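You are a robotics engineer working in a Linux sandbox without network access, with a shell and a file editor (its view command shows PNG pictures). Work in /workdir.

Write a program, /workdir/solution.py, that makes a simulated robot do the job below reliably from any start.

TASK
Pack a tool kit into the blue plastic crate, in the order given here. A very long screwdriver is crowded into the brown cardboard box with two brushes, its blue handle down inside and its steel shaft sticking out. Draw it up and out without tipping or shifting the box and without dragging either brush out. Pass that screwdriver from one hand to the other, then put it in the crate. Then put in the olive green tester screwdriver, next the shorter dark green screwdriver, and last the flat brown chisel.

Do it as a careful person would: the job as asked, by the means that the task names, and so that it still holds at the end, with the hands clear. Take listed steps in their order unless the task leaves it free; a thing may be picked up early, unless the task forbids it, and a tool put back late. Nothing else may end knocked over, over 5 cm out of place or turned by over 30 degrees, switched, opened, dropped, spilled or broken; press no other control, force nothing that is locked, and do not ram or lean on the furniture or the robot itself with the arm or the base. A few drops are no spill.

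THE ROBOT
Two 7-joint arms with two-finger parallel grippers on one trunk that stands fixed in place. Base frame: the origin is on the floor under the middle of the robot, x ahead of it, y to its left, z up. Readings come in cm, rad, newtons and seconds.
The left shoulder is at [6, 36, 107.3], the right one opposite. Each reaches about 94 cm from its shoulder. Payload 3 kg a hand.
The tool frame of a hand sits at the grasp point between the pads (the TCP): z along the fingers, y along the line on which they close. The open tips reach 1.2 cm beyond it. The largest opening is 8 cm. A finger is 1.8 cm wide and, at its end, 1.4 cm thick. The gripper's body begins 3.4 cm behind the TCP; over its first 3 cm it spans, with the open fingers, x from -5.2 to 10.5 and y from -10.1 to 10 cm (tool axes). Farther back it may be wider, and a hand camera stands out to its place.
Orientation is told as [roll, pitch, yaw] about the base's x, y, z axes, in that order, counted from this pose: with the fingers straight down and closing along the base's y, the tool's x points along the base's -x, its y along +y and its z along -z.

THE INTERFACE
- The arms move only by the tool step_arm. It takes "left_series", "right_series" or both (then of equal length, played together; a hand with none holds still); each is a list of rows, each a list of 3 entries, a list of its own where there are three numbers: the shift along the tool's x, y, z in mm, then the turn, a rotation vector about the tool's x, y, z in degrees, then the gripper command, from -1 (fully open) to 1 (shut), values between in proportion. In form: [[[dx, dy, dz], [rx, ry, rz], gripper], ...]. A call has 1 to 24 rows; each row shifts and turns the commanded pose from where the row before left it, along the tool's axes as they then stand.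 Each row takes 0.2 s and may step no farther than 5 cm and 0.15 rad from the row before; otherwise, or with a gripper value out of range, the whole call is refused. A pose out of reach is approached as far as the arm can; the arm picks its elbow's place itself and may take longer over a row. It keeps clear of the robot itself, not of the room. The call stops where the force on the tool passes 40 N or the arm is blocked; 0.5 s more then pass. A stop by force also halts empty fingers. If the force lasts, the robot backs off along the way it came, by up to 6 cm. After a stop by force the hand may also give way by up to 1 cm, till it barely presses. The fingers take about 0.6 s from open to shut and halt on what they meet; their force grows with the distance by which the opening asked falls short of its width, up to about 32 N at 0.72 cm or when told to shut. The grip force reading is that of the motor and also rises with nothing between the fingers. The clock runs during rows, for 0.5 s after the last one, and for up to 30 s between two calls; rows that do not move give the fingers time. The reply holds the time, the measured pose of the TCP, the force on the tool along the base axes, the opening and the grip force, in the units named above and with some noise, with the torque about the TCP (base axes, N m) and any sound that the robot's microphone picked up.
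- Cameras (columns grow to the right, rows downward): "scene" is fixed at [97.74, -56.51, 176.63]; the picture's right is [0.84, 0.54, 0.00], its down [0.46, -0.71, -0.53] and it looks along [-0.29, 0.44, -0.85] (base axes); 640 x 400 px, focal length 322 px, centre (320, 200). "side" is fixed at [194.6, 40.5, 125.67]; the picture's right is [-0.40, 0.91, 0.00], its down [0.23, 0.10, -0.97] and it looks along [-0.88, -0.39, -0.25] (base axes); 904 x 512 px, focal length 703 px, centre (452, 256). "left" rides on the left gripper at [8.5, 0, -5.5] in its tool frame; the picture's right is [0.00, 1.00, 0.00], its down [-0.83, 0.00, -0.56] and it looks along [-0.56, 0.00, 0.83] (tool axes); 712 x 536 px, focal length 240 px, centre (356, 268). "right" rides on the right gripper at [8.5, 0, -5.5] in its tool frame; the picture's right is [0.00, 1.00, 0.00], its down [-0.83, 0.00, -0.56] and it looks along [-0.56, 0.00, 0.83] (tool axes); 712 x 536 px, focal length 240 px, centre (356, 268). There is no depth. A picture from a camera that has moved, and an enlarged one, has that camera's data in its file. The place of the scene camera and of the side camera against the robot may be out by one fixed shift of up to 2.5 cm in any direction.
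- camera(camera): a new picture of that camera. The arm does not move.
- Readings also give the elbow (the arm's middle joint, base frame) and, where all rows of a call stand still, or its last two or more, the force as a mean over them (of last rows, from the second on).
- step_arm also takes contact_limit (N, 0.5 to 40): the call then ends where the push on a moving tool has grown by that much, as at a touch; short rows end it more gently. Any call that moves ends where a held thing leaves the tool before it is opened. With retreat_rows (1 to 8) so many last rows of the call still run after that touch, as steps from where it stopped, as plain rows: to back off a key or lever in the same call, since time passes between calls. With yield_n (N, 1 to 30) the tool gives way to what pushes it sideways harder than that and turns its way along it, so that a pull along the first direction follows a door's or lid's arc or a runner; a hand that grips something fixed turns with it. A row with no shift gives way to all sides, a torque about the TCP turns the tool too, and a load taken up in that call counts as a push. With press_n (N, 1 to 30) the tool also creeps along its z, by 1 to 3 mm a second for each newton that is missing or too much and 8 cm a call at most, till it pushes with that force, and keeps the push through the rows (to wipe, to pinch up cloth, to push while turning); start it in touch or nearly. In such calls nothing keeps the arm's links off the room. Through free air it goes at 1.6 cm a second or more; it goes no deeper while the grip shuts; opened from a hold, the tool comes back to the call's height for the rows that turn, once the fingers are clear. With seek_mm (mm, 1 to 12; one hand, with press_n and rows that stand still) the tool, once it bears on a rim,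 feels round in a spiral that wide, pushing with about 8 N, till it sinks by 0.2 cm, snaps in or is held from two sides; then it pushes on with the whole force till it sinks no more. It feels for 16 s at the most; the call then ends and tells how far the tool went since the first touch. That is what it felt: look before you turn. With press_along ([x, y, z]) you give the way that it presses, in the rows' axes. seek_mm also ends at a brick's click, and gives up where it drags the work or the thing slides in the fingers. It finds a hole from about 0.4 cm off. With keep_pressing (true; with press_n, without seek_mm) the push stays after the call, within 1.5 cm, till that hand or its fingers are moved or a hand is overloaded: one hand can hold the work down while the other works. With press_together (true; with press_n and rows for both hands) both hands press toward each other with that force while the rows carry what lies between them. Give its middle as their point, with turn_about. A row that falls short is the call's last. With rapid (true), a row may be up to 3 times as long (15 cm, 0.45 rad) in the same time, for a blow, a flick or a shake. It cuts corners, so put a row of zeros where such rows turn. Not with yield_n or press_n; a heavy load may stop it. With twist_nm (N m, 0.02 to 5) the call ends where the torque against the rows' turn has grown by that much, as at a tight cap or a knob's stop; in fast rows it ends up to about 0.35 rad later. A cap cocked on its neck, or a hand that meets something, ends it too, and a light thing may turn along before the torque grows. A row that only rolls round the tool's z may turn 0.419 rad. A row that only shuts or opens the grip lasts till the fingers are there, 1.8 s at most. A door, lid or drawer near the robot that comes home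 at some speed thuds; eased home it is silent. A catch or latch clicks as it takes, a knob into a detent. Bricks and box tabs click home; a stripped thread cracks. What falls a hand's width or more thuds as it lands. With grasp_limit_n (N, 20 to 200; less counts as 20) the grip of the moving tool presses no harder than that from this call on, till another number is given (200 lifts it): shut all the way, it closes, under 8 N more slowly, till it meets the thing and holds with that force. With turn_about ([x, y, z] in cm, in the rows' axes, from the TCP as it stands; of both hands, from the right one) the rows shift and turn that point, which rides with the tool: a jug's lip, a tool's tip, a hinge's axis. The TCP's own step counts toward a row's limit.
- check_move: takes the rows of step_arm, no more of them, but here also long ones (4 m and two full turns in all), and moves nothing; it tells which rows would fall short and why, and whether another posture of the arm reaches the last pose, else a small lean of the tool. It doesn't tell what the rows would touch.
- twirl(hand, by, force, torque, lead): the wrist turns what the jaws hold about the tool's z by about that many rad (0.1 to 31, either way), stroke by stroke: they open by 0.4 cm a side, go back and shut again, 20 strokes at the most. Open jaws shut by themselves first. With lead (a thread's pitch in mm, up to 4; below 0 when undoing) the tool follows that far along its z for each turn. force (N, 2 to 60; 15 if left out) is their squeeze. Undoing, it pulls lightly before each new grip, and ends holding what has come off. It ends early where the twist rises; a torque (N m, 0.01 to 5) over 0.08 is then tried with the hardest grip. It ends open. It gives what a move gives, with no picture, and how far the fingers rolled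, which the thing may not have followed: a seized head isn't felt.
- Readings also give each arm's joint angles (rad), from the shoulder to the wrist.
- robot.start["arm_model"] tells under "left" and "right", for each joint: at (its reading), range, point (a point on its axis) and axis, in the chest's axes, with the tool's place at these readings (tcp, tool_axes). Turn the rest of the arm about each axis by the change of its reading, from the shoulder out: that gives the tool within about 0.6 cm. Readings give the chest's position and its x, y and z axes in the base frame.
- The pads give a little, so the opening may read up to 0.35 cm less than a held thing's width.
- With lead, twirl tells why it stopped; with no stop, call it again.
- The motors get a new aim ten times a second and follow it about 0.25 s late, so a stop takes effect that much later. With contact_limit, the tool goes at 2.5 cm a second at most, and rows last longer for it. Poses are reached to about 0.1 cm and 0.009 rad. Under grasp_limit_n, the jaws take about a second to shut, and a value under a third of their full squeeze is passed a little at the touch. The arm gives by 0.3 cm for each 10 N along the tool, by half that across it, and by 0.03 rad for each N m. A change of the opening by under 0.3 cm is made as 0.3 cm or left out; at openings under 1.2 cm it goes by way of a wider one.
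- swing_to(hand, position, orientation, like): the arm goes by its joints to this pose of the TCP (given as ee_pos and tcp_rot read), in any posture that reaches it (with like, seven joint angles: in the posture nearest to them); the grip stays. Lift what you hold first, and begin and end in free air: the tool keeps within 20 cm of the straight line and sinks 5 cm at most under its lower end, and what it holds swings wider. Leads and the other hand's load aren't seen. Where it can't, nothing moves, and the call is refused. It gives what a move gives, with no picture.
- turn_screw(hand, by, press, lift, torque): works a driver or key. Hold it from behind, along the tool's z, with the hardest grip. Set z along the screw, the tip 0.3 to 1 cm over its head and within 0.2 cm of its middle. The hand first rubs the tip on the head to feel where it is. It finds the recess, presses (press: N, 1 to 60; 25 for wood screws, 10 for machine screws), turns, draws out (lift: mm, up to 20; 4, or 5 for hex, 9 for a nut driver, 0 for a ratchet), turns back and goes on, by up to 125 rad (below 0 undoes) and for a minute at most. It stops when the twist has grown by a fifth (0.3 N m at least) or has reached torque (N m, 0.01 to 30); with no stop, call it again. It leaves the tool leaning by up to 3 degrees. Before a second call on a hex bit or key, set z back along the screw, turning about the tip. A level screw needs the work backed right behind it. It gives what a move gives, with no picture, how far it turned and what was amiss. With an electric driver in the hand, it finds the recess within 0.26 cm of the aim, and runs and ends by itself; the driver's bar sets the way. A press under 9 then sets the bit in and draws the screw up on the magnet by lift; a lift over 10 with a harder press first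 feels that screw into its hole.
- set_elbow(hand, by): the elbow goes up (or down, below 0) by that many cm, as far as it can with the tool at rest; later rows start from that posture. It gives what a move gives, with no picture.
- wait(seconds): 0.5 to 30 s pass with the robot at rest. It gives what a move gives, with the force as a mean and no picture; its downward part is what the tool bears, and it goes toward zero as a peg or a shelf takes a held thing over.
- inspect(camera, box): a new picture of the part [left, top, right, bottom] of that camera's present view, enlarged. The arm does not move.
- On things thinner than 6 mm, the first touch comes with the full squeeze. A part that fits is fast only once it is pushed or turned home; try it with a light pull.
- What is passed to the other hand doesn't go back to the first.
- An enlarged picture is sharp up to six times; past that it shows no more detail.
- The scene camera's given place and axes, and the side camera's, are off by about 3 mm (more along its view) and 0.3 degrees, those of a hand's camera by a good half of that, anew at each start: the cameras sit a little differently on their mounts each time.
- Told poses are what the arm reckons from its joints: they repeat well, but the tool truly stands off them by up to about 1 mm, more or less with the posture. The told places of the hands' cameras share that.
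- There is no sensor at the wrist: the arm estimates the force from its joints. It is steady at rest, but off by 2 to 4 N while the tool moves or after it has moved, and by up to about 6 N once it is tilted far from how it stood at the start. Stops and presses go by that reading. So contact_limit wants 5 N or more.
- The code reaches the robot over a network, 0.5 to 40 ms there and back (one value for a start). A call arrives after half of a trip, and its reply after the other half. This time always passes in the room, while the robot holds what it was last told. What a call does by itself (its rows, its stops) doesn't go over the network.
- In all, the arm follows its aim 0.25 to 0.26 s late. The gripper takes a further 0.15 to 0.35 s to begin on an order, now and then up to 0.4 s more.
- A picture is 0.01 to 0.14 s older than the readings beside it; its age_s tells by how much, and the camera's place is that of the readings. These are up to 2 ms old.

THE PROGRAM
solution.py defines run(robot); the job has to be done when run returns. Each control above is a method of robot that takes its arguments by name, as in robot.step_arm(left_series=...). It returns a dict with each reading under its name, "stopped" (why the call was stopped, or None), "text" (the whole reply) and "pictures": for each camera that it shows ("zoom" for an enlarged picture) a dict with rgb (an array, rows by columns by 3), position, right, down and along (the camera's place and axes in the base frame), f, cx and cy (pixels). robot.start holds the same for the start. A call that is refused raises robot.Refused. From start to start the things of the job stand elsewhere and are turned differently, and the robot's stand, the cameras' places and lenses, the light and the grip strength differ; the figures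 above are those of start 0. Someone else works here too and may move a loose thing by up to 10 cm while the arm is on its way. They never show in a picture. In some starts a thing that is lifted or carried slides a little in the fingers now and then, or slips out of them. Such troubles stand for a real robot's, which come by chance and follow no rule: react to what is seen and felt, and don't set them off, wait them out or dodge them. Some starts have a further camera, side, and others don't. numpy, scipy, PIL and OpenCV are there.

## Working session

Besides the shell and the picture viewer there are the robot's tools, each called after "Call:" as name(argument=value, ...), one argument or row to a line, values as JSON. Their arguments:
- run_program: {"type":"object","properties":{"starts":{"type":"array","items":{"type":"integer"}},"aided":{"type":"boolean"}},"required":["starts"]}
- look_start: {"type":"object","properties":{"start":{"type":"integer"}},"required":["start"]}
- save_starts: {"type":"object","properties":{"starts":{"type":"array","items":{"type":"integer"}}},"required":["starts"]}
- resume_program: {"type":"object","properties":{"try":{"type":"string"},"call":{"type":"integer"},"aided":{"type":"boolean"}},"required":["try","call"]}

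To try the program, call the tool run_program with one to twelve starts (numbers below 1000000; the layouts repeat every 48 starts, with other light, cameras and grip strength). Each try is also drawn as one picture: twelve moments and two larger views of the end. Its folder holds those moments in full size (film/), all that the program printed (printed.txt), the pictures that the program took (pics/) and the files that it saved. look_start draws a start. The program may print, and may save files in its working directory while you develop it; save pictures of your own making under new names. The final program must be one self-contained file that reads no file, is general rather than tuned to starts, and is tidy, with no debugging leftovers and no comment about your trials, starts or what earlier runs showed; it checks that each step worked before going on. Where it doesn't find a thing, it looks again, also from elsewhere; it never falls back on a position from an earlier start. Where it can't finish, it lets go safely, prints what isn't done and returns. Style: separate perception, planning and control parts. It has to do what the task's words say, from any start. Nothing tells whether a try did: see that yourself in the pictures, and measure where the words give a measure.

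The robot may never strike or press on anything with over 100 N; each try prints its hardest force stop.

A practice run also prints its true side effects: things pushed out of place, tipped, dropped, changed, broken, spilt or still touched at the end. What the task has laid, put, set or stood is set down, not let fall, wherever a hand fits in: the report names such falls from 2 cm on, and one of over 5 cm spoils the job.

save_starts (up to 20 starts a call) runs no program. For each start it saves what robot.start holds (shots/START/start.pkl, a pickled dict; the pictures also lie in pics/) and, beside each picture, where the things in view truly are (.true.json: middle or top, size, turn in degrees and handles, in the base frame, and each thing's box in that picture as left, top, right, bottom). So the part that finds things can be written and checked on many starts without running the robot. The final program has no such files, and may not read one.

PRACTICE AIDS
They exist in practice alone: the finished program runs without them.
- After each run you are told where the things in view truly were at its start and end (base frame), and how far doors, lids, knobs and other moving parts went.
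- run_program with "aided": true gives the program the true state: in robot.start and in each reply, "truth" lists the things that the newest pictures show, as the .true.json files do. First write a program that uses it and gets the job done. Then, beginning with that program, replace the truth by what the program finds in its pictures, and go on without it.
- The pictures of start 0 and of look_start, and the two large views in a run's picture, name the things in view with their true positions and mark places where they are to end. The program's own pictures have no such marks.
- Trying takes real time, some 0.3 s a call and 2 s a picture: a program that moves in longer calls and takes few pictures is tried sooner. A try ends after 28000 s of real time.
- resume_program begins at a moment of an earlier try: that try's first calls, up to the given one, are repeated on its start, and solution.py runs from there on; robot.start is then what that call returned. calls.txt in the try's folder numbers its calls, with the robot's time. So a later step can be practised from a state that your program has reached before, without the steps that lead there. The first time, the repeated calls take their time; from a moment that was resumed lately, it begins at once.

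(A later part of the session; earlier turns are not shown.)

Call:
run_program(
  starts=[3027,3030,3048,3045,3036,3051,4041,4043,4046,4061],
  aided=true,
)

```text
start 3027: the program ran to its end; ended at 647 s after 219 calls; force stops 0; side effects: none; picture: runs/052_start3027/film.png
truly, at the start (base frame, cm): screwdriver middle [80.4, -31.0, 76.0], turned -71.0 degrees; resale crate top [96.7, 28.0, 76.2], turned -174.0 degrees; tester screwdriver middle [58.7, 4.7, 75.7], turned -178.0 degrees; screwdriver middle [71.1, -10.0, 75.8], turned 165.0 degrees; cold chisel middle [61.5, -35.5, 75.5], turned -127.0 degrees; box middle [89.8, -8.7, 82.5], turned -122.0 degrees
truly, at the end (base frame, cm): screwdriver middle [96.8, 25.9, 77.2], turned -14.0 degrees; resale crate top [96.7, 28.0, 76.2], turned -174.0 degrees; tester screwdriver middle [87.8, 33.0, 76.9], turned -34.0 degrees; screwdriver middle [94.7, 21.1, 76.9], turned -164.0 degrees; cold chisel middle [84.8, 23.0, 76.7], turned -158.0 degrees; box middle [89.8, -8.7, 82.5], turned -122.0 degrees
t123 FORCED long screwdriver [ 76. -24.  86.] 
t125 Setback: the long screwdriver slipped out of the right hand.
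t284 The long screwdriver is in the crate.
t329 FORCED tester screwdriver [79. 19. 98.] crate
t331 Setback: the tester screwdriver slipped out of the left hand.
t336 Setback: there is no clear way to take the tester screwdriver or to push it.
t369 The tester screwdriver is left as it lies in the crate; no hand fits in to set it down again.
t436 FORCED short screwdriver [78. 16. 96.] 
t439 Setback: the short screwdriver slipped out of the left hand.
t444 Setback: there is no clear way to take the short screwdriver or to push it.
t478 The short screwdriver is left as it lies in the crate; no hand fits in to set it down again.
t537 FORCED chisel [ 63. -25.  80.] 
t539 Setback: the chisel slipped out of the right hand.
t640 The chisel is in the crate.

start 3030: the program ran to its end; ended at 618 s after 276 calls; force stops 0; side effects: tester screwdriver on the floor; picture: runs/052_start3030/film.png
truly, at the start (base frame, cm): screwdriver middle [81.7, -25.6, 76.1], turned -90.0 degrees; resale crate top [78.7, 27.4, 76.2], turned 88.0 degrees; tester screwdriver middle [57.7, 14.9, 75.7], turned 76.0 degrees; screwdriver middle [63.2, -9.3, 75.8], turned -39.0 degrees; cold chisel middle [62.6, -23.3, 75.5], turned -18.0 degrees; box middle [99.5, -9.1, 82.5], turned 136.0 degrees; plastic crate middle [78.7, 27.4, 83.5], turned 88.0 degrees
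truly, at the end (base frame, cm): screwdriver middle [79.6, 26.7, 77.2], turned -60.0 degrees; resale crate top [78.7, 27.4, 76.2], turned 88.0 degrees; tester screwdriver middle [36.1, 20.5, 0.7], turned -29.0 degrees; screwdriver middle [58.6, -10.8, 75.7], turned -113.0 degrees; cold chisel middle [62.6, -23.3, 75.5], turned -18.0 degrees; box middle [99.5, -9.1, 82.5], turned 136.0 degrees
t76 Setback: the right hand lost what it held.
t120 Setback: a move was stopped: stopped in row 5 (right hand): the held thing left the tool; the commanded pose is now the measured one.
t205 FORCED long screwdriver [ 68. -25.  84.] 
t207 Setback: the long screwdriver slipped out of the right hand.
t244 Setback: a move was stopped: stopped in row 9 (right hand): the held thing left the tool; the commanded pose is now the measured one.
t385 The long screwdriver is in the crate.
t418 FORCED tester screwdriver [ 58.  12. 101.] 
t421 Setback: the tester screwdriver slipped out of the left hand.
t589 Stopped: the tester screwdriver was not found.
t589 Not packed: tester screwdriver, short screwdriver, chisel.

start 3048: the program ran to its end; ended at 566 s after 248 calls; force stops 0; side effects: none; picture: runs/052_start3048/film.png
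truly, at the start (base frame, cm): screwdriver middle [76.7, -20.6, 76.1], turned -90.0 degrees; resale crate top [76.2, 33.1, 76.2], turned 1.0 degrees; tester screwdriver middle [51.7, 7.6, 75.7], turned -99.0 degrees; screwdriver middle [56.4, -4.0, 75.8], turned 142.0 degrees; cold chisel middle [57.9, -34.4, 75.5], turned -92.0 degrees; box middle [93.9, -16.1, 82.5], turned 106.0 degrees
truly, at the end (base frame, cm): screwdriver middle [76.6, 33.4, 77.2], turned 34.0 degrees; resale crate top [76.2, 33.1, 76.2], turned 1.0 degrees; tester screwdriver middle [84.5, 31.2, 76.9], turned 49.0 degrees; screwdriver middle [66.0, 36.9, 76.9], turned 135.0 degrees; cold chisel middle [74.5, 25.5, 76.7], turned -117.0 degrees; box middle [93.9, -16.1, 82.5], turned 106.0 degrees
t77 FORCED long screwdriver [ 70. -22.  86.] 
t79 Setback: the long screwdriver slipped out of the right hand.
t115 Setback: the right hand lost what it held.
t193 Setback: a move was stopped: stopped in row 19 (left hand): the held thing left the tool; the commanded pose is now the measured one.
t258 The long screwdriver is in the crate.
t292 FORCED tester screwdriver [80. 24. 98.] crate
t294 Setback: the tester screwdriver slipped out of the left hand.
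t346 The tester screwdriver is in the crate.
t364 Setback: the short screwdriver no longer lies by the fingers.
t407 FORCED short screwdriver [62.  4. 95.] 
t409 Setback: the short screwdriver slipped out of the left hand.
t458 The short screwdriver is in the crate.
t489 FORCED chisel [ 60. -21.  81.] 
t492 Setback: the chisel slipped out of the right hand.
t560 The chisel is in the crate.

start 3045: the program ran to its end; ended at 505 s after 170 calls; force stops 0; side effects: none; picture: runs/052_start3045/film.png
truly, at the start (base frame, cm): screwdriver middle [81.7, -25.6, 76.1], turned -90.0 degrees; resale crate top [95.3, 25.9, 76.2], turned -10.0 degrees; tester screwdriver middle [66.2, -4.1, 75.7], turned -16.0 degrees; screwdriver middle [75.1, -6.2, 75.8], turned -96.0 degrees; cold chisel middle [56.6, -17.3, 75.5], turned 73.0 degrees; box middle [108.9, -9.5, 82.5], turned -172.0 degrees
truly, at the end (base frame, cm): screwdriver middle [95.9, 27.5, 77.2], turned 11.0 degrees; resale crate top [95.3, 25.9, 76.2], turned -10.0 degrees; tester screwdriver middle [77.2, 21.8, 76.9], turned 87.0 degrees; screwdriver middle [83.4, 22.5, 76.9], turned -171.0 degrees; cold chisel middle [85.3, 30.1, 76.7], turned 170.0 degrees; box middle [108.9, -9.5, 82.5], turned -172.0 degrees
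t82 FORCED long screwdriver [ 82. -25.  87.] 
t84 Setback: the long screwdriver slipped out of the right hand.
t192 The long screwdriver is in the crate.
t221 FORCED tester screwdriver [81. 21. 97.] crate
t223 Setback: the tester screwdriver slipped out of the left hand.
t230 Setback: there is no clear way to take the tester screwdriver or to push it.
t261 The tester screwdriver is left as it lies in the crate; no hand fits in to set it down again.
t336 FORCED short screwdriver [85. 25. 99.] crate
t338 Setback: the short screwdriver slipped out of the left hand.
t342 Setback: there is no clear way to take the short screwdriver or to push it.
t373 The short screwdriver is left as it lies in the crate; no hand fits in to set it down again.
t429 FORCED chisel [68. -1. 91.] 
t431 Setback: the chisel slipped out of the left hand.
t497 The chisel is in the crate.

start 3036: the program ran to its end; ended at 596 s after 258 calls; force stops 0; side effects: none; picture: runs/052_start3036/film.png
truly, at the start (base frame, cm): screwdriver middle [76.7, -30.6, 76.1], turned -90.0 degrees; resale crate top [83.0, 20.4, 76.2], turned -168.0 degrees; tester screwdriver middle [52.1, -1.9, 75.7], turned -31.0 degrees; screwdriver middle [59.4, -16.9, 75.8], turned -104.0 degrees; cold chisel middle [57.7, -37.8, 75.5], turned 70.0 degrees; box middle [98.7, -31.9, 82.5], turned 172.0 degrees
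truly, at the end (base frame, cm): screwdriver middle [84.0, 17.6, 77.2], turned -15.0 degrees; resale crate top [83.0, 20.4, 76.2], turned -168.0 degrees; tester screwdriver middle [91.3, 22.0, 76.9], turned -20.0 degrees; screwdriver middle [73.5, 11.3, 76.9], turned -119.0 degrees; cold chisel middle [80.2, 26.4, 76.7], turned -100.0 degrees; box middle [98.7, -31.9, 82.5], turned 172.0 degrees
t123 Setback: a move was stopped: stopped in row 6 (right hand): the held thing left the tool; the commanded pose is now the measured one.
t204 FORCED long screwdriver [ 65. -16.  96.] 
t206 Setback: the long screwdriver slipped out of the left hand.
t266 The long screwdriver is in the crate.
t298 Setback: a move was stopped: stopped in row 8 (left hand): the held thing left the tool; the commanded pose is now the measured one.
t364 The tester screwdriver is in the crate.
t391 Setback: a move was stopped: stopped in row 8 (left hand): the held thing left the tool; the commanded pose is now the measured one.
t440 The short screwdriver is in the crate.
t481 FORCED chisel [ 60. -23.  81.] 
t483 Setback: the chisel slipped out of the right hand.
t521 Setback: the left hand lost what it held.
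t589 The chisel is in the crate.

start 3051: the program ran to its end; ended at 652 s after 267 calls; force stops 0; side effects: none; picture: runs/052_start3051/film.png
truly, at the start (base frame, cm): screwdriver middle [81.7, -30.6, 76.1], turned -90.0 degrees; resale crate top [98.3, 26.5, 76.2], turned -176.0 degrees; tester screwdriver middle [55.0, -13.9, 75.7], turned -74.0 degrees; screwdriver middle [65.7, -8.3, 75.8], turned 93.0 degrees; cold chisel middle [58.5, -34.7, 75.5], turned -168.0 degrees; box middle [103.2, -8.1, 82.5], turned 101.0 degrees
truly, at the end (base frame, cm): screwdriver middle [99.4, 27.7, 77.2], turned 25.0 degrees; resale crate top [98.4, 26.5, 76.2], turned -176.0 degrees; tester screwdriver middle [89.8, 31.6, 76.9], turned 26.0 degrees; screwdriver middle [87.6, 24.5, 76.9], turned -156.0 degrees; cold chisel middle [89.2, 28.5, 76.7], turned -164.0 degrees; box middle [103.2, -8.1, 82.5], turned 101.0 degrees
t82 FORCED long screwdriver [ 71. -30.  85.] 
t84 Setback: the long screwdriver slipped out of the right hand.
t187 The long screwdriver is in the crate.
t210 Setback: the tester screwdriver no longer lies by the fingers.
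t246 FORCED tester screwdriver [69. -3. 81.] 
t248 Setback: the tester screwdriver slipped out of the left hand.
t327 The tester screwdriver is in the crate.
t356 FORCED short screwdriver [ 66. -10.  81.] 
t358 Setback: the short screwdriver slipped out of the left hand.
t469 The short screwdriver is in the crate.
t504 FORCED chisel [ 61. -30.  80.] 
t506 Setback: the chisel slipped out of the right hand.
t558 Setback: the left hand lost what it held.
t590 Setback: a move was stopped: stopped in row 8 (left hand): the held thing left the tool; the commanded pose is now the measured one.
t643 The chisel is in the crate.

start 4041: the program ran to its end; ended at 648 s after 272 calls; force stops 0; side effects: none; picture: runs/052_start4041/film.png
truly, at the start (base frame, cm): screwdriver middle [76.3, -30.5, 76.0], turned -89.0 degrees; resale crate top [74.5, 24.2, 76.2], turned -153.0 degrees; tester screwdriver middle [60.7, -18.3, 75.7], turned 174.0 degrees; screwdriver middle [57.3, -10.9, 75.8], turned -45.0 degrees; cold chisel middle [51.7, -34.1, 75.5], turned -69.0 degrees; box middle [93.7, -24.4, 82.5], turned 4.0 degrees
truly, at the end (base frame, cm): screwdriver middle [75.6, 21.4, 77.2], turned 1.0 degrees; resale crate top [74.5, 24.2, 76.2], turned -153.0 degrees; tester screwdriver middle [79.2, 28.9, 76.9], turned 179.0 degrees; screwdriver middle [71.1, 13.9, 76.9], turned -33.0 degrees; cold chisel middle [69.4, 26.5, 76.7], turned 164.0 degrees; box middle [93.7, -24.4, 82.5], turned 4.0 degrees
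t175 FORCED long screwdriver [ 68. -31.  95.] 
t177 Setback: the long screwdriver slipped out of the right hand.
t296 The long screwdriver is in the crate.
t331 FORCED tester screwdriver [ 67. -10.  95.] 
t334 Setback: the tester screwdriver slipped out of the left hand.
t389 The tester screwdriver is in the crate.
t421 FORCED short screwdriver [69. -5. 98.] 
t424 Setback: the short screwdriver slipped out of the left hand.
t478 The short screwdriver is in the crate.
t507 Setback: a move was stopped: stopped in row 14 (left hand): the held thing left the tool; the commanded pose is now the measured one.
t541 Setback: a move was stopped: stopped in row 5 (left hand): the held thing left the tool; the commanded pose is now the measured one.
t583 Setback: a move was stopped: stopped in row 14 (left hand): the held thing left the tool; the commanded pose is now the measured one.
t638 The chisel is in the crate.

start 4043: the program ran to its end; ended at 1363 s after 571 calls; force stops 0; side effects: none; picture: runs/052_start4043/film.png
truly, at the start (base frame, cm): screwdriver middle [71.7, -20.6, 76.1], turned -90.0 degrees; resale crate top [60.7, 29.5, 76.2], turned -8.0 degrees; tester screwdriver middle [58.9, 4.4, 75.7], turned -76.0 degrees; screwdriver middle [59.9, -5.9, 75.8], turned 25.0 degrees; cold chisel middle [53.0, -34.7, 75.5], turned 82.0 degrees; box middle [94.8, -20.1, 82.5], turned 92.0 degrees; plastic crate middle [60.7, 29.5, 83.5], turned -8.0 degrees
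truly, at the end (base frame, cm): screwdriver middle [60.2, 26.0, 77.2], turned -165.0 degrees; resale crate top [60.7, 29.5, 76.2], turned -8.0 degrees; tester screwdriver middle [57.8, 21.3, 82.1], turned 37.0 degrees; screwdriver middle [59.9, -5.9, 75.8], turned 25.0 degrees; cold chisel middle [53.0, -34.7, 75.5], turned 82.0 degrees; box middle [94.8, -20.1, 82.5], turned 92.0 degrees
t78 FORCED long screwdriver [ 67. -26.  86.] 
t80 Setback: the long screwdriver slipped out of the right hand.
t191 The long screwdriver is in the crate.
t213 Setback: the tester screwdriver no longer lies by the fingers.
t240 FORCED tester screwdriver [54. 17. 98.] crate
t242 Setback: the tester screwdriver slipped out of the left hand.
t276 Setback: the tester screwdriver is not where it was seen.
t414 Setback: there is no clear way to take the tester screwdriver or to push it.
t520 Setback: there is no clear way to take the tester screwdriver or to push it.
t571 Setback: there is no clear way to take the tester screwdriver or to push it.
t681 Setback: there is no clear way to take the tester screwdriver or to push it.
t863 Setback: the tester screwdriver is not where it was seen.
t917 Setback: the tester screwdriver is not where it was seen.
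t971 Setback: the tester screwdriver is not where it was seen.
t1114 Setback: there is no clear way to take the tester screwdriver or to push it.
t1147 Setback: there is no clear way to take the tester screwdriver or to push it.
t1331 Stopped: the tester screwdriver was not found.
t1331 Not packed: tester screwdriver, short screwdriver, chisel.

start 4046: the program ran to its end; ended at 435 s after 196 calls; force stops 0; side effects: none; picture: runs/052_start4046/film.png
truly, at the start (base frame, cm): screwdriver middle [76.7, -25.6, 76.1], turned -90.0 degrees; resale crate top [86.3, 31.2, 76.2], turned -23.0 degrees; tester screwdriver middle [69.9, 1.2, 75.7], turned -34.0 degrees; screwdriver middle [69.7, -11.9, 75.8], turned -102.0 degrees; cold chisel middle [54.9, -27.2, 75.5], turned -173.0 degrees; box middle [96.9, -10.1, 82.5], turned -24.0 degrees
truly, at the end (base frame, cm): screwdriver middle [88.0, 32.6, 77.2], turned 10.0 degrees; resale crate top [86.3, 31.2, 76.2], turned -23.0 degrees; tester screwdriver middle [82.2, 39.0, 76.9], turned 24.0 degrees; screwdriver middle [85.2, 25.1, 76.9], turned -148.0 degrees; cold chisel middle [80.6, 26.1, 76.7], turned -144.0 degrees; box middle [96.9, -10.1, 82.5], turned -24.0 degrees
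t150 The long screwdriver is in the crate.
t176 Setback: a move was stopped: stopped in row 5 (left hand): the held thing left the tool; the commanded pose is now the measured one.
t226 The tester screwdriver is in the crate.
t276 The short screwdriver is in the crate.
t300 Setback: a move was stopped: stopped in row 6 (left hand): the held thing left the tool; the commanded pose is now the measured one.
t328 Setback: the left hand lost what it held.
t364 Setback: a move was stopped: stopped in row 12 (left hand): the held thing left the tool; the commanded pose is now the measured one.
t428 The chisel is in the crate.

start 4061: the program ran to its end; ended at 572 s after 226 calls; force stops 0; side effects: none; picture: runs/052_start4061/film.png
truly, at the start (base frame, cm): screwdriver middle [71.7, -25.6, 76.1], turned -90.0 degrees; resale crate top [77.1, 24.4, 76.2], turned -161.0 degrees; tester screwdriver middle [48.1, -3.3, 75.7], turned 173.0 degrees; screwdriver middle [57.6, -12.6, 75.8], turned -110.0 degrees; cold chisel middle [51.0, -35.0, 75.5], turned -98.0 degrees; box middle [91.5, -21.3, 82.5], turned -121.0 degrees; plastic crate middle [77.1, 24.4, 83.5], turned -161.0 degrees
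truly, at the end (base frame, cm): screwdriver middle [77.9, 24.5, 77.2], turned 40.0 degrees; resale crate top [77.1, 24.4, 76.2], turned -161.0 degrees; tester screwdriver middle [83.1, 21.6, 76.9], turned -111.0 degrees; screwdriver middle [65.8, 25.8, 76.9], turned 152.0 degrees; cold chisel middle [76.5, 16.4, 76.7], turned -103.0 degrees; box middle [91.5, -21.3, 82.5], turned -121.0 degrees
t135 FORCED long screwdriver [ 75.  22. 100.] crate
t137 Setback: the long screwdriver slipped out of the left hand.
t202 The long screwdriver is in the crate.
t234 FORCED tester screwdriver [84. 24. 98.] crate
t236 Setback: the tester screwdriver slipped out of the left hand.
t399 The tester screwdriver is in the crate.
t425 FORCED short screwdriver [67. 24. 97.] crate
t427 Setback: the short screwdriver slipped out of the left hand.
t486 The short screwdriver is in the crate.
t511 FORCED chisel [ 60. -14.  90.] 
t514 Setback: the chisel slipped out of the left hand.
t568 The chisel is in the crate.
```

```bash
cd /workdir && sed -n 1,380p src/b_perception.py
```

```text
# =============================================================================
# Perception
# =============================================================================

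def ramp(x, low, high):
    return np.clip((x - low) / (high - low), 0, 1)


def sample(image, pixels):
    """Bilinear values of an image at pixels (..., 2)."""
    grid = pixels.reshape(pixels.shape[0], -1, 2).astype(np.float32)
    values = cv2.remap(image, grid, None, cv2.INTER_LINEAR, borderMode=cv2.BORDER_CONSTANT)
    return values.reshape(pixels.shape[:-1] + image.shape[2:])


def chroma(log_rgb):
    """Green against magenta, and blue against red, of logarithmic RGB values (..., 3)."""
    r, g, b = np.moveaxis(log_rgb, -1, 0)
    return 2 * g - r - b, b - r


def colour_match(log_rgb, name):
    """How well white-balanced logarithmic RGB values fit a colour, from 0 to 1."""
    green, blue = chroma(log_rgb)
    if name == "blue":
        return ramp(blue, 0.22, 0.45) * ramp(green, 0.05, -0.08)
    if name == "deep blue":
        return ramp(blue, 0.78, 1.04)
    if name == "green":
        return ramp(green, 0.08, 0.24) * ramp(blue, 0.05, 0.17)
    if name == "olive":
        return ramp(green, 0.08, 0.2) * ramp(blue, 0.19, 0.07)
    if name == "dull":
        return ramp(green, 0.2, 0.12) * ramp(blue, 0.12, 0.0)
    return ramp(green, -0.06, 0.0) * ramp(green, 0.2, 0.12) * ramp(blue, 0.02, -0.08)


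def colour_cast(view):
    """A camera's tint, taken from the grey surfaces that fill most of a wide view."""
    tints = np.c_[chroma(view.log[::4, ::4][view.clear[::4, ::4] > 0])]
    grey = np.array([0.05, -0.2])
    for radius in (0.35, 0.25, 0.15, 0.12, 0.12):
        distances = np.linalg.norm(tints - grey, axis=1)
        grey = np.median(tints[distances <= max(radius, np.percentile(distances, 5))], axis=0)
    return np.array([-grey[1], grey[0], grey[1]], np.float32) / 2


class View:
    """A picture with its camera, and a mask of the pixels that the robot does not hide."""

    def __init__(self, picture, cast=0.0):
        self.rgb = np.asarray(picture["rgb"])
        self.eye = np.asarray(picture["position"], float)
        self.focal = float(picture["f"])
        lens = [[self.focal, 0, picture["cx"] - 0.5], [0, self.focal, picture["cy"] - 0.5], [0, 0, 1]]
        self.matrix = np.array(lens) @ np.array([picture[k] for k in ("right", "down", "along")])
        self.size = self.rgb.shape[1::-1]
        self.log = np.log(cv2.GaussianBlur(self.rgb.astype(np.float32), (0, 0), 0.7) + 12) - cast
        self.clear = np.ones(self.rgb.shape[:2], np.float32)

    def project(self, points):
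        p = (points - self.eye) @ self.matrix.T
        return p[..., :2] / np.maximum(p[..., 2:], 0.05)

    def depth(self, points):
        return (points - self.eye) @ self.matrix[2]

    def homography(self, z):
        """Maps (x, y) on the level z to pixels."""
        return self.matrix @ np.array([[1, 0, -self.eye[0]], [0, 1, -self.eye[1]], [0, 0, z - self.eye[2]]])

    def blank_solid(self, mask, points):
        """Clears from a mask what the convex solid with these corners covers."""
        a, b = (points[k] for k in np.triu_indices(len(points), 1))
        da, db = self.depth(a) - 0.5, self.depth(b) - 0.5
        cut = da * db < 0
        crossings = a[cut] + (b - a)[cut] * (da[cut] / (da - db)[cut])[:, None]
        ahead = np.vstack([points[self.depth(points) >= 0.5], crossings])
        if len(ahead) > 2:
            pixels = np.clip(self.project(ahead), -2e4, 2e4).astype(np.int32)
            cv2.fillConvexPoly(mask, cv2.convexHull(pixels), 0)

    def blank_balls(self, mask, balls):
        balls = balls[self.depth(balls[:, :3]) > balls[:, 3]]
        rays = balls[:, :3] - self.eye
        depths = self.depth(balls[:, :3])
        radii = self.focal * balls[:, 3] * np.linalg.norm(rays, axis=1) / depths ** 2
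        for (u, v), radius in zip(self.project(balls[:, :3]), radii):
            if abs(u) < 4000 and abs(v) < 4000 and radius < 1500:
                cv2.circle(mask, (int(u), int(v)), int(radius) + 1, 0, -1)

    def blank_hand(self, tcp, opening):
        """Masks the hand that carries this camera."""
        self.blank_solid(self.clear, carry(tcp, corners((-2.2, -10.2, -6), (2.2, 10.2, -3.4))))
        for side in (-1, 1):
            y = opening / 2
            pad = corners((-1.05, y - 0.15, -0.7), (1.05, y + 1.55, 1.3))
            root = corners((-1.2, y + 0.9, -3.6), (1.2, y + 2.8, -2.2))
            for solid in (pad, np.vstack([pad[::2], root])):
                self.blank_solid(self.clear, carry(tcp, solid * (1, side, 1)))

    def open_to_bench(self, room):
        """The mask of pixels in which neither robot, walls, box nor clutter hide the bench."""
        mask = self.clear.copy()
        high = CRATE_SIZE * (0.5, 0.5, 1)
        for axis, side in itertools.product((0, 1), (-1, 1)):
            low = -high * (1, 1, 0)
            low[axis] = high[axis] - CRATE_WALL
            self.blank_solid(mask, carry(room.crate, corners(low, high) * (side, side, 1)))
        if room.box is not None:
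            high = BOX_SIZE * (0.5, 0.5, 1)
            self.blank_solid(mask, carry(room.box, corners(-high * (1, 1, 0), high)))
        points = bulky_clutter(room)
        points = points[::1 + len(points) // 6000]
        self.blank_balls(mask, np.c_[points, np.full(len(points), 0.5)])
        return mask


class Chart:
    """A grid of square cells on a level; rows run along y, columns along x."""

    def __init__(self, low, high, cell):
        self.low, self.cell = np.asarray(low, float), cell
        self.size = tuple(np.ceil((np.asarray(high) - low) / cell).astype(int))

    def warp(self, view, image, z):
        to_level = [[self.cell, 0, self.low[0]], [0, self.cell, self.low[1]], [0, 0, 1]]
        out = cv2.warpPerspective(image, view.homography(z) @ to_level, self.size,
                                  flags=cv2.INTER_LINEAR | cv2.WARP_INVERSE_MAP)
        out[view.depth(self.points(z)) < 1] = 0
        return out

    def points(self, z):
        rows, columns = np.indices(self.size[::-1])
        return np.dstack([self.place(np.dstack([columns, rows])), np.full(rows.shape, z)])

    def place(self, cells):
        return self.low + np.asarray(cells) * self.cell

    def count(self, points):
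        cells = np.round((points[:, :2] - self.low) / self.cell).astype(int)
        cells = cells[((cells >= 0) & (cells < self.size)).all(1)]
        counts = np.zeros(self.size[::-1], np.float32)
        np.add.at(counts, (cells[:, 1], cells[:, 0]), 1)
        return counts

    def mean_over(self, image, offsets):
        """For each cell, the mean of an image at the given (x, y) offsets from it."""
        reach = int(np.abs(offsets).max() / self.cell) + 2
        kernel = Chart((-reach * self.cell,) * 2, ((reach + 0.5) * self.cell,) * 2, self.cell).count(offsets)
        return cv2.filter2D(image, -1, kernel / kernel.sum(), borderType=cv2.BORDER_CONSTANT)


def rectangle_sides(length, width, yaw, step=0.2):
    """Points along the two long and the two short sides of a rectangle."""
    rot = spin(EZ, yaw)[:2, :2]
    along, across = (np.arange(step / 2, d, step) - d / 2 for d in (length, width))
    sides = [np.c_[along, np.full_like(along, k * width / 2)] for k in (-1, 1)]
    sides += [np.c_[np.full_like(across, k * length / 2), across] for k in (-1, 1)]
    return [side @ rot.T for side in sides]


# ---- depth ------------------------------------------------------------------

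def stereo_cloud(centre, around, planes=96):
    """Points and their colours, from a view and four views shifted crosswise round it."""
    def detail(view):
        return view.log - cv2.GaussianBlur(view.log, (0, 0), 4)

    def window(image):
        return cv2.blur(cv2.transform(image, np.ones((1, 3), np.float32)), (7, 7))

    nearness = np.linspace(1 / (centre.eye[2] + 30), 1 / 15, planes)
    own = detail(centre)
    own_power = window(own * own) + 3e-4
    layers = [np.dstack([detail(view), view.clear]) for view in around]
    agreement = np.empty((planes,) + centre.clear.shape, np.float16)
    for k, z in enumerate(centre.eye[2] - 1 / nearness):
        scores = []
        for view, layer in zip(around, layers):
            moved = cv2.warpPerspective(layer, view.homography(z) @ inverse(centre.homography(z)),
                                        centre.size, flags=cv2.INTER_LINEAR | cv2.WARP_INVERSE_MAP)
            seen = cv2.cvtColor(moved, cv2.COLOR_RGBA2RGB)
            score = 2 * window(own * seen) / (own_power + window(seen * seen))
            scores.append(np.where(moved[..., 3] > 0.99, score, -1))
        agreement[k] = (np.maximum(scores[0], scores[2]) + np.maximum(scores[1], scores[3])) / 2
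    peak = np.clip(agreement.argmax(0), 1, planes - 2)
    below, best, above = (np.take_along_axis(agreement, peak[None] + d, 0)[0].astype(float) for d in (-1, 0, 1))
    plane = peak + np.clip(0.5 * (below - above) / np.minimum(below - 2 * best + above, -1e-6), -0.5, 0.5)
    rival, breadth = np.full(best.shape, -1.0), np.maximum(peak / 4.5 - 2, 3)
    for k in range(planes):
        rival = np.maximum(rival, np.where(np.abs(peak - k) > breadth, agreement[k], -1))
    sure = (best > 0.65) & (best - rival > 0.12) & (peak < planes - 2) & (centre.clear > 0)
    patches = np.where(sure, plane * 16, -16).astype(np.int16)
    cv2.filterSpeckles(patches, -16, 60, 12)
    v, u = np.nonzero(patches > 0)
    rays = np.c_[u, v, np.ones(len(u))] @ inverse(centre.matrix).T
    drop = 1 / np.interp(plane[v, u], np.arange(planes), nearness)
    downward = rays[:, 2] < -0.25 * np.linalg.norm(rays, axis=1)
    points = centre.eye + rays * (drop / np.maximum(-rays[:, 2], 1e-3))[:, None]
    return points[downward], centre.log[v, u][downward]


def find_bench(points):
    """The bench's level and its outline, counter-clockwise."""
    counts, edges = np.histogram(points[:, 2], np.arange(40, 105, 0.5))
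    level = edges[ndimage.uniform_filter1d(counts, 3).argmax()]
    for _ in range(3):
        level = np.median(points[np.abs(points[:, 2] - level) < 1.2, 2])
    chart = Chart((20, -80), (125, 80), 1.0)
    filled = chart.count(points[np.abs(points[:, 2] - level) < 1.0]) > 3
    labels, _ = ndimage.label(ndimage.binary_dilation(filled, iterations=2))
    filled &= np.bincount(labels[filled], minlength=labels.max() + 1)[labels] > 60
    if filled.sum() < 200:
        raise Setback("the bench was not found")
    cells = np.argwhere(filled)[:, ::-1].astype(np.int32)
    return level, chart.place(cv2.convexHull(cells, clockwise=False)[:, 0])


def find_rim(points, length, width):
    """Middle, yaw and covered share of the rectangle that runs best through the points."""
    chart = Chart((30, -70), (135, 75), 0.25)
    filled = np.minimum(cv2.GaussianBlur(np.minimum(chart.count(points), 2), (0, 0), 1.3), 0.8) / 0.8
    best = (-1.0, None, None)
    for yaw in np.radians(np.arange(0, 180, 1.5)):
        score = chart.mean_over(filled, np.vstack(rectangle_sides(length, width, yaw)))
        score -= 0.5 * chart.mean_over(filled, np.vstack(rectangle_sides(length + 3, width + 3, yaw)))
        _, top, _, cell = cv2.minMaxLoc(score)
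        if top > best[0]:
            best = (top, chart.place(cell), yaw)
    return best


def heaps(points):
    """For each point, the number of the heap of touching points that it belongs to."""
    cells = np.round((points - points.min(0, initial=np.inf)) / Room.CELL).astype(int) // 2
    grid = np.zeros(cells.max(0, initial=0) + 1, bool)
    grid[tuple(cells.T)] = True
    return ndimage.label(grid, np.ones((3, 3, 3)))[0][tuple(cells.T)]


def find_clutter(points, level, crate, box):
    """Points that fill all else that stands on the bench or reaches over it."""
    points = points[(points[:, 2] > level + 2.8) & (points[:, 2] < level + 45)]
    points = points[block_distance(points, crate, CRATE_SIZE) > 2.0]
    if box is not None:
        points = points[block_distance(points, box, BOX_SIZE) > 1.3]
    cells, counts = np.unique(np.round(points / Room.CELL).astype(int), axis=0, return_counts=True)
    points = cells[counts > 1] * Room.CELL
    heap = heaps(points)
    points = points[np.bincount(heap)[heap] > 12]
    overhanging = points[:, 2] > level + BOX_SIZE[2] - 3
    bottom = np.where(overhanging, points[:, 2] - 1.8, level)
    columns = [points[points[:, 2] - d >= bottom] - d * EZ for d in np.arange(0, BOX_SIZE[2], Room.CELL)]
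    return np.unique(np.round(np.vstack(columns), 2), axis=0)


def bulky_clutter(room):
    """The room's clutter without the small low heaps, which hide little and may be mere glints."""
    heap = heaps(room.clutter)
    tall = np.isin(heap, heap[room.clutter[:, 2] > room.level + 6])
    return room.clutter[tall | (np.bincount(heap)[heap] > 300)]


def true_clutter(room):
    """The room's clutter without the small heaps that glints on its tools have added."""
    heap, apart = heaps(room.clutter), room.tool_distance(room.clutter, None)
    return room.clutter[np.isin(heap, heap[apart > 5.5])]


def build_room(points, colours, views):
    """The room's model from a stereo cloud and the views that it came from."""
    level, outline = find_bench(points)
    height = points[:, 2] - level
    blue = colour_match(colours, "blue") > 0.5
    rim = blue & (np.abs(height - CRATE_SIZE[2] + 1) < 2.5)
    share, middle, yaw = find_rim(points[rim], *CRATE_SIZE[:2] - CRATE_WALL)
    if share < 0.25:
        raise Setback("the crate was not found")
    crate = pose(spin(EZ, yaw), (*middle, level))
    crate, share = fit_crate(views, crate)
    if not share > 0.3:
        raise Setback("the crate's outline does not fit")
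    loose = ~(blue & within(points, crate, CRATE_SIZE, 4.0))
    handle = points[loose & blue & (height < 5)]
    if len(handle):
        loose &= (height > 5) | (spatial.cKDTree(handle).query(points, distance_upper_bound=2.0)[0] > 2.0)
    rim = loose & ~blue & (np.abs(height - BOX_SIZE[2] + 0.4) < 1.2)
    share, middle, yaw = find_rim(points[rim], *BOX_SIZE[:2] - 0.6)
    box = fit_box(views, pose(spin(EZ, yaw), (*middle, level))) if share > 0.3 else None
    return Room(level, outline, crate, box, find_clutter(points[loose], level, crate, box))


# ---- outline fitting --------------------------------------------------------

LEAST_EDGES, SURE_EDGES = 0.28, 0.62
LEAST_SCORE, SURE_SCORE = 0.33, 0.45
LEAST_STANDING_SCORE = 0.52
BARE_SHAFT = 11.0
STEPS = 41
MIDDLE = STEPS // 2


@dataclass
class Outline:
    """Points on a thing's outline as seen from one eye."""
    points: np.ndarray
    normals: np.ndarray
    parts: np.ndarray     # which side or end each point belongs to
    tinted: np.ndarray    # whether the thing's own colour lies just inside the point


def contrast(difference):
    return np.linalg.norm(difference, axis=-1) + 1.5 * np.std(difference, axis=-1)


def edge_profiles(view, mask, line, colour, reach):
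    """How much each outline point looks like an edge at each shift along its normal,
    and whether the point is in view."""
    rays = line.points - view.eye
    half = np.maximum(0.9 * np.linalg.norm(rays, axis=1)[:, None] / view.focal, max(reach / 18, 0.05))
    tangents = unit(np.cross(line.normals, rays))[:, None]
    shifts = np.linspace(-reach, reach, STEPS)

    def look(image, across):
        places = line.points[:, None] + line.normals[:, None] * (shifts + across)[..., None]
        return sum(sample(image, view.project(places + tangents * d)) for d in (-0.15, 0, 0.15)) / 3

    step = contrast(look(view.log, -half) - look(view.log, half))
    edge = step / (step + 0.18)
    if line.tinted.any():
        inner, outer = (colour_match(look(view.log, side * 1.6 * half), colour) for side in (-1, 1))
        edge = np.where(line.tinted[:, None], (edge + np.maximum(inner - outer, 0)) / 2, edge)
    clear = look(mask, 0 * half) > 0.99
    return edge * clear, clear[:, MIDDLE] & (view.depth(line.points) > 1)


def fit_outline(views, masks, outline, colour, T, pivot, freedoms, reaches):
    """Moves the pose T within its freedoms till its outline lies on the pictures' edges.

    A freedom is a shift and a turn about the pivot, sized to the range that is searched."""
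    freedoms = np.asarray(freedoms, float)
    trials = np.random.default_rng(0).normal(0, 0.45, (1500, len(freedoms)))
    for reach in reaches:
        scale = reach / reaches[0]
        tables, slopes = [], []
        for view, mask in zip(views, masks):
            line = outline(T, view.eye)
            edge, seen = edge_profiles(view, mask, line, colour, reach)
            tables.append(edge[seen])
            slopes.append((np.c_[line.normals, np.cross(line.points - pivot, line.normals)] @ freedoms.T)[seen])
        table, slope = np.vstack(tables), np.vstack(slopes) * scale / reach * MIDDLE
        table[:, [0, -1]] = 0
        best = np.zeros(len(freedoms))
        for spread in (1.0, 0.35, 0.12):
            tried = np.vstack([best, best + trials * spread])
            index = np.clip(np.rint(tried @ slope.T).astype(int) + MIDDLE, 0, STEPS - 1)
            total = table[np.arange(len(table)), index].sum(1)
            best = tried[np.argmax(total - 0.01 * total.max() * (tried ** 2).sum(1))]
        move = best * scale @ freedoms
        T = pose(spin(move[3:]), pivot + move[:3]) @ shifted(T, -pivot)
        pivot = pivot + move[:3]
    return T


def outline_match(views, masks, outline, colour, T, slack):
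    """For each part of an outline that is in view, how far its edges stand out from
    their surroundings; and the share of the outline that the first view shows."""
    shifts = np.linspace(-1.2, 1.2, STEPS)
    parts, matches, shown = [], [], []
    for view, mask in zip(views, masks):
        line = outline(T, view.eye)
        edge, seen = edge_profiles(view, mask, line, colour, 1.2)
        match = edge[:, np.abs(shifts) < slack].max(1) - 0.7 * edge[:, shifts > slack + 0.4].mean(1)
        parts.append(line.parts[seen])
        matches.append(match[seen])
        shown.append(seen.mean())
    parts, matches = np.concatenate(parts), np.concatenate(matches)
```

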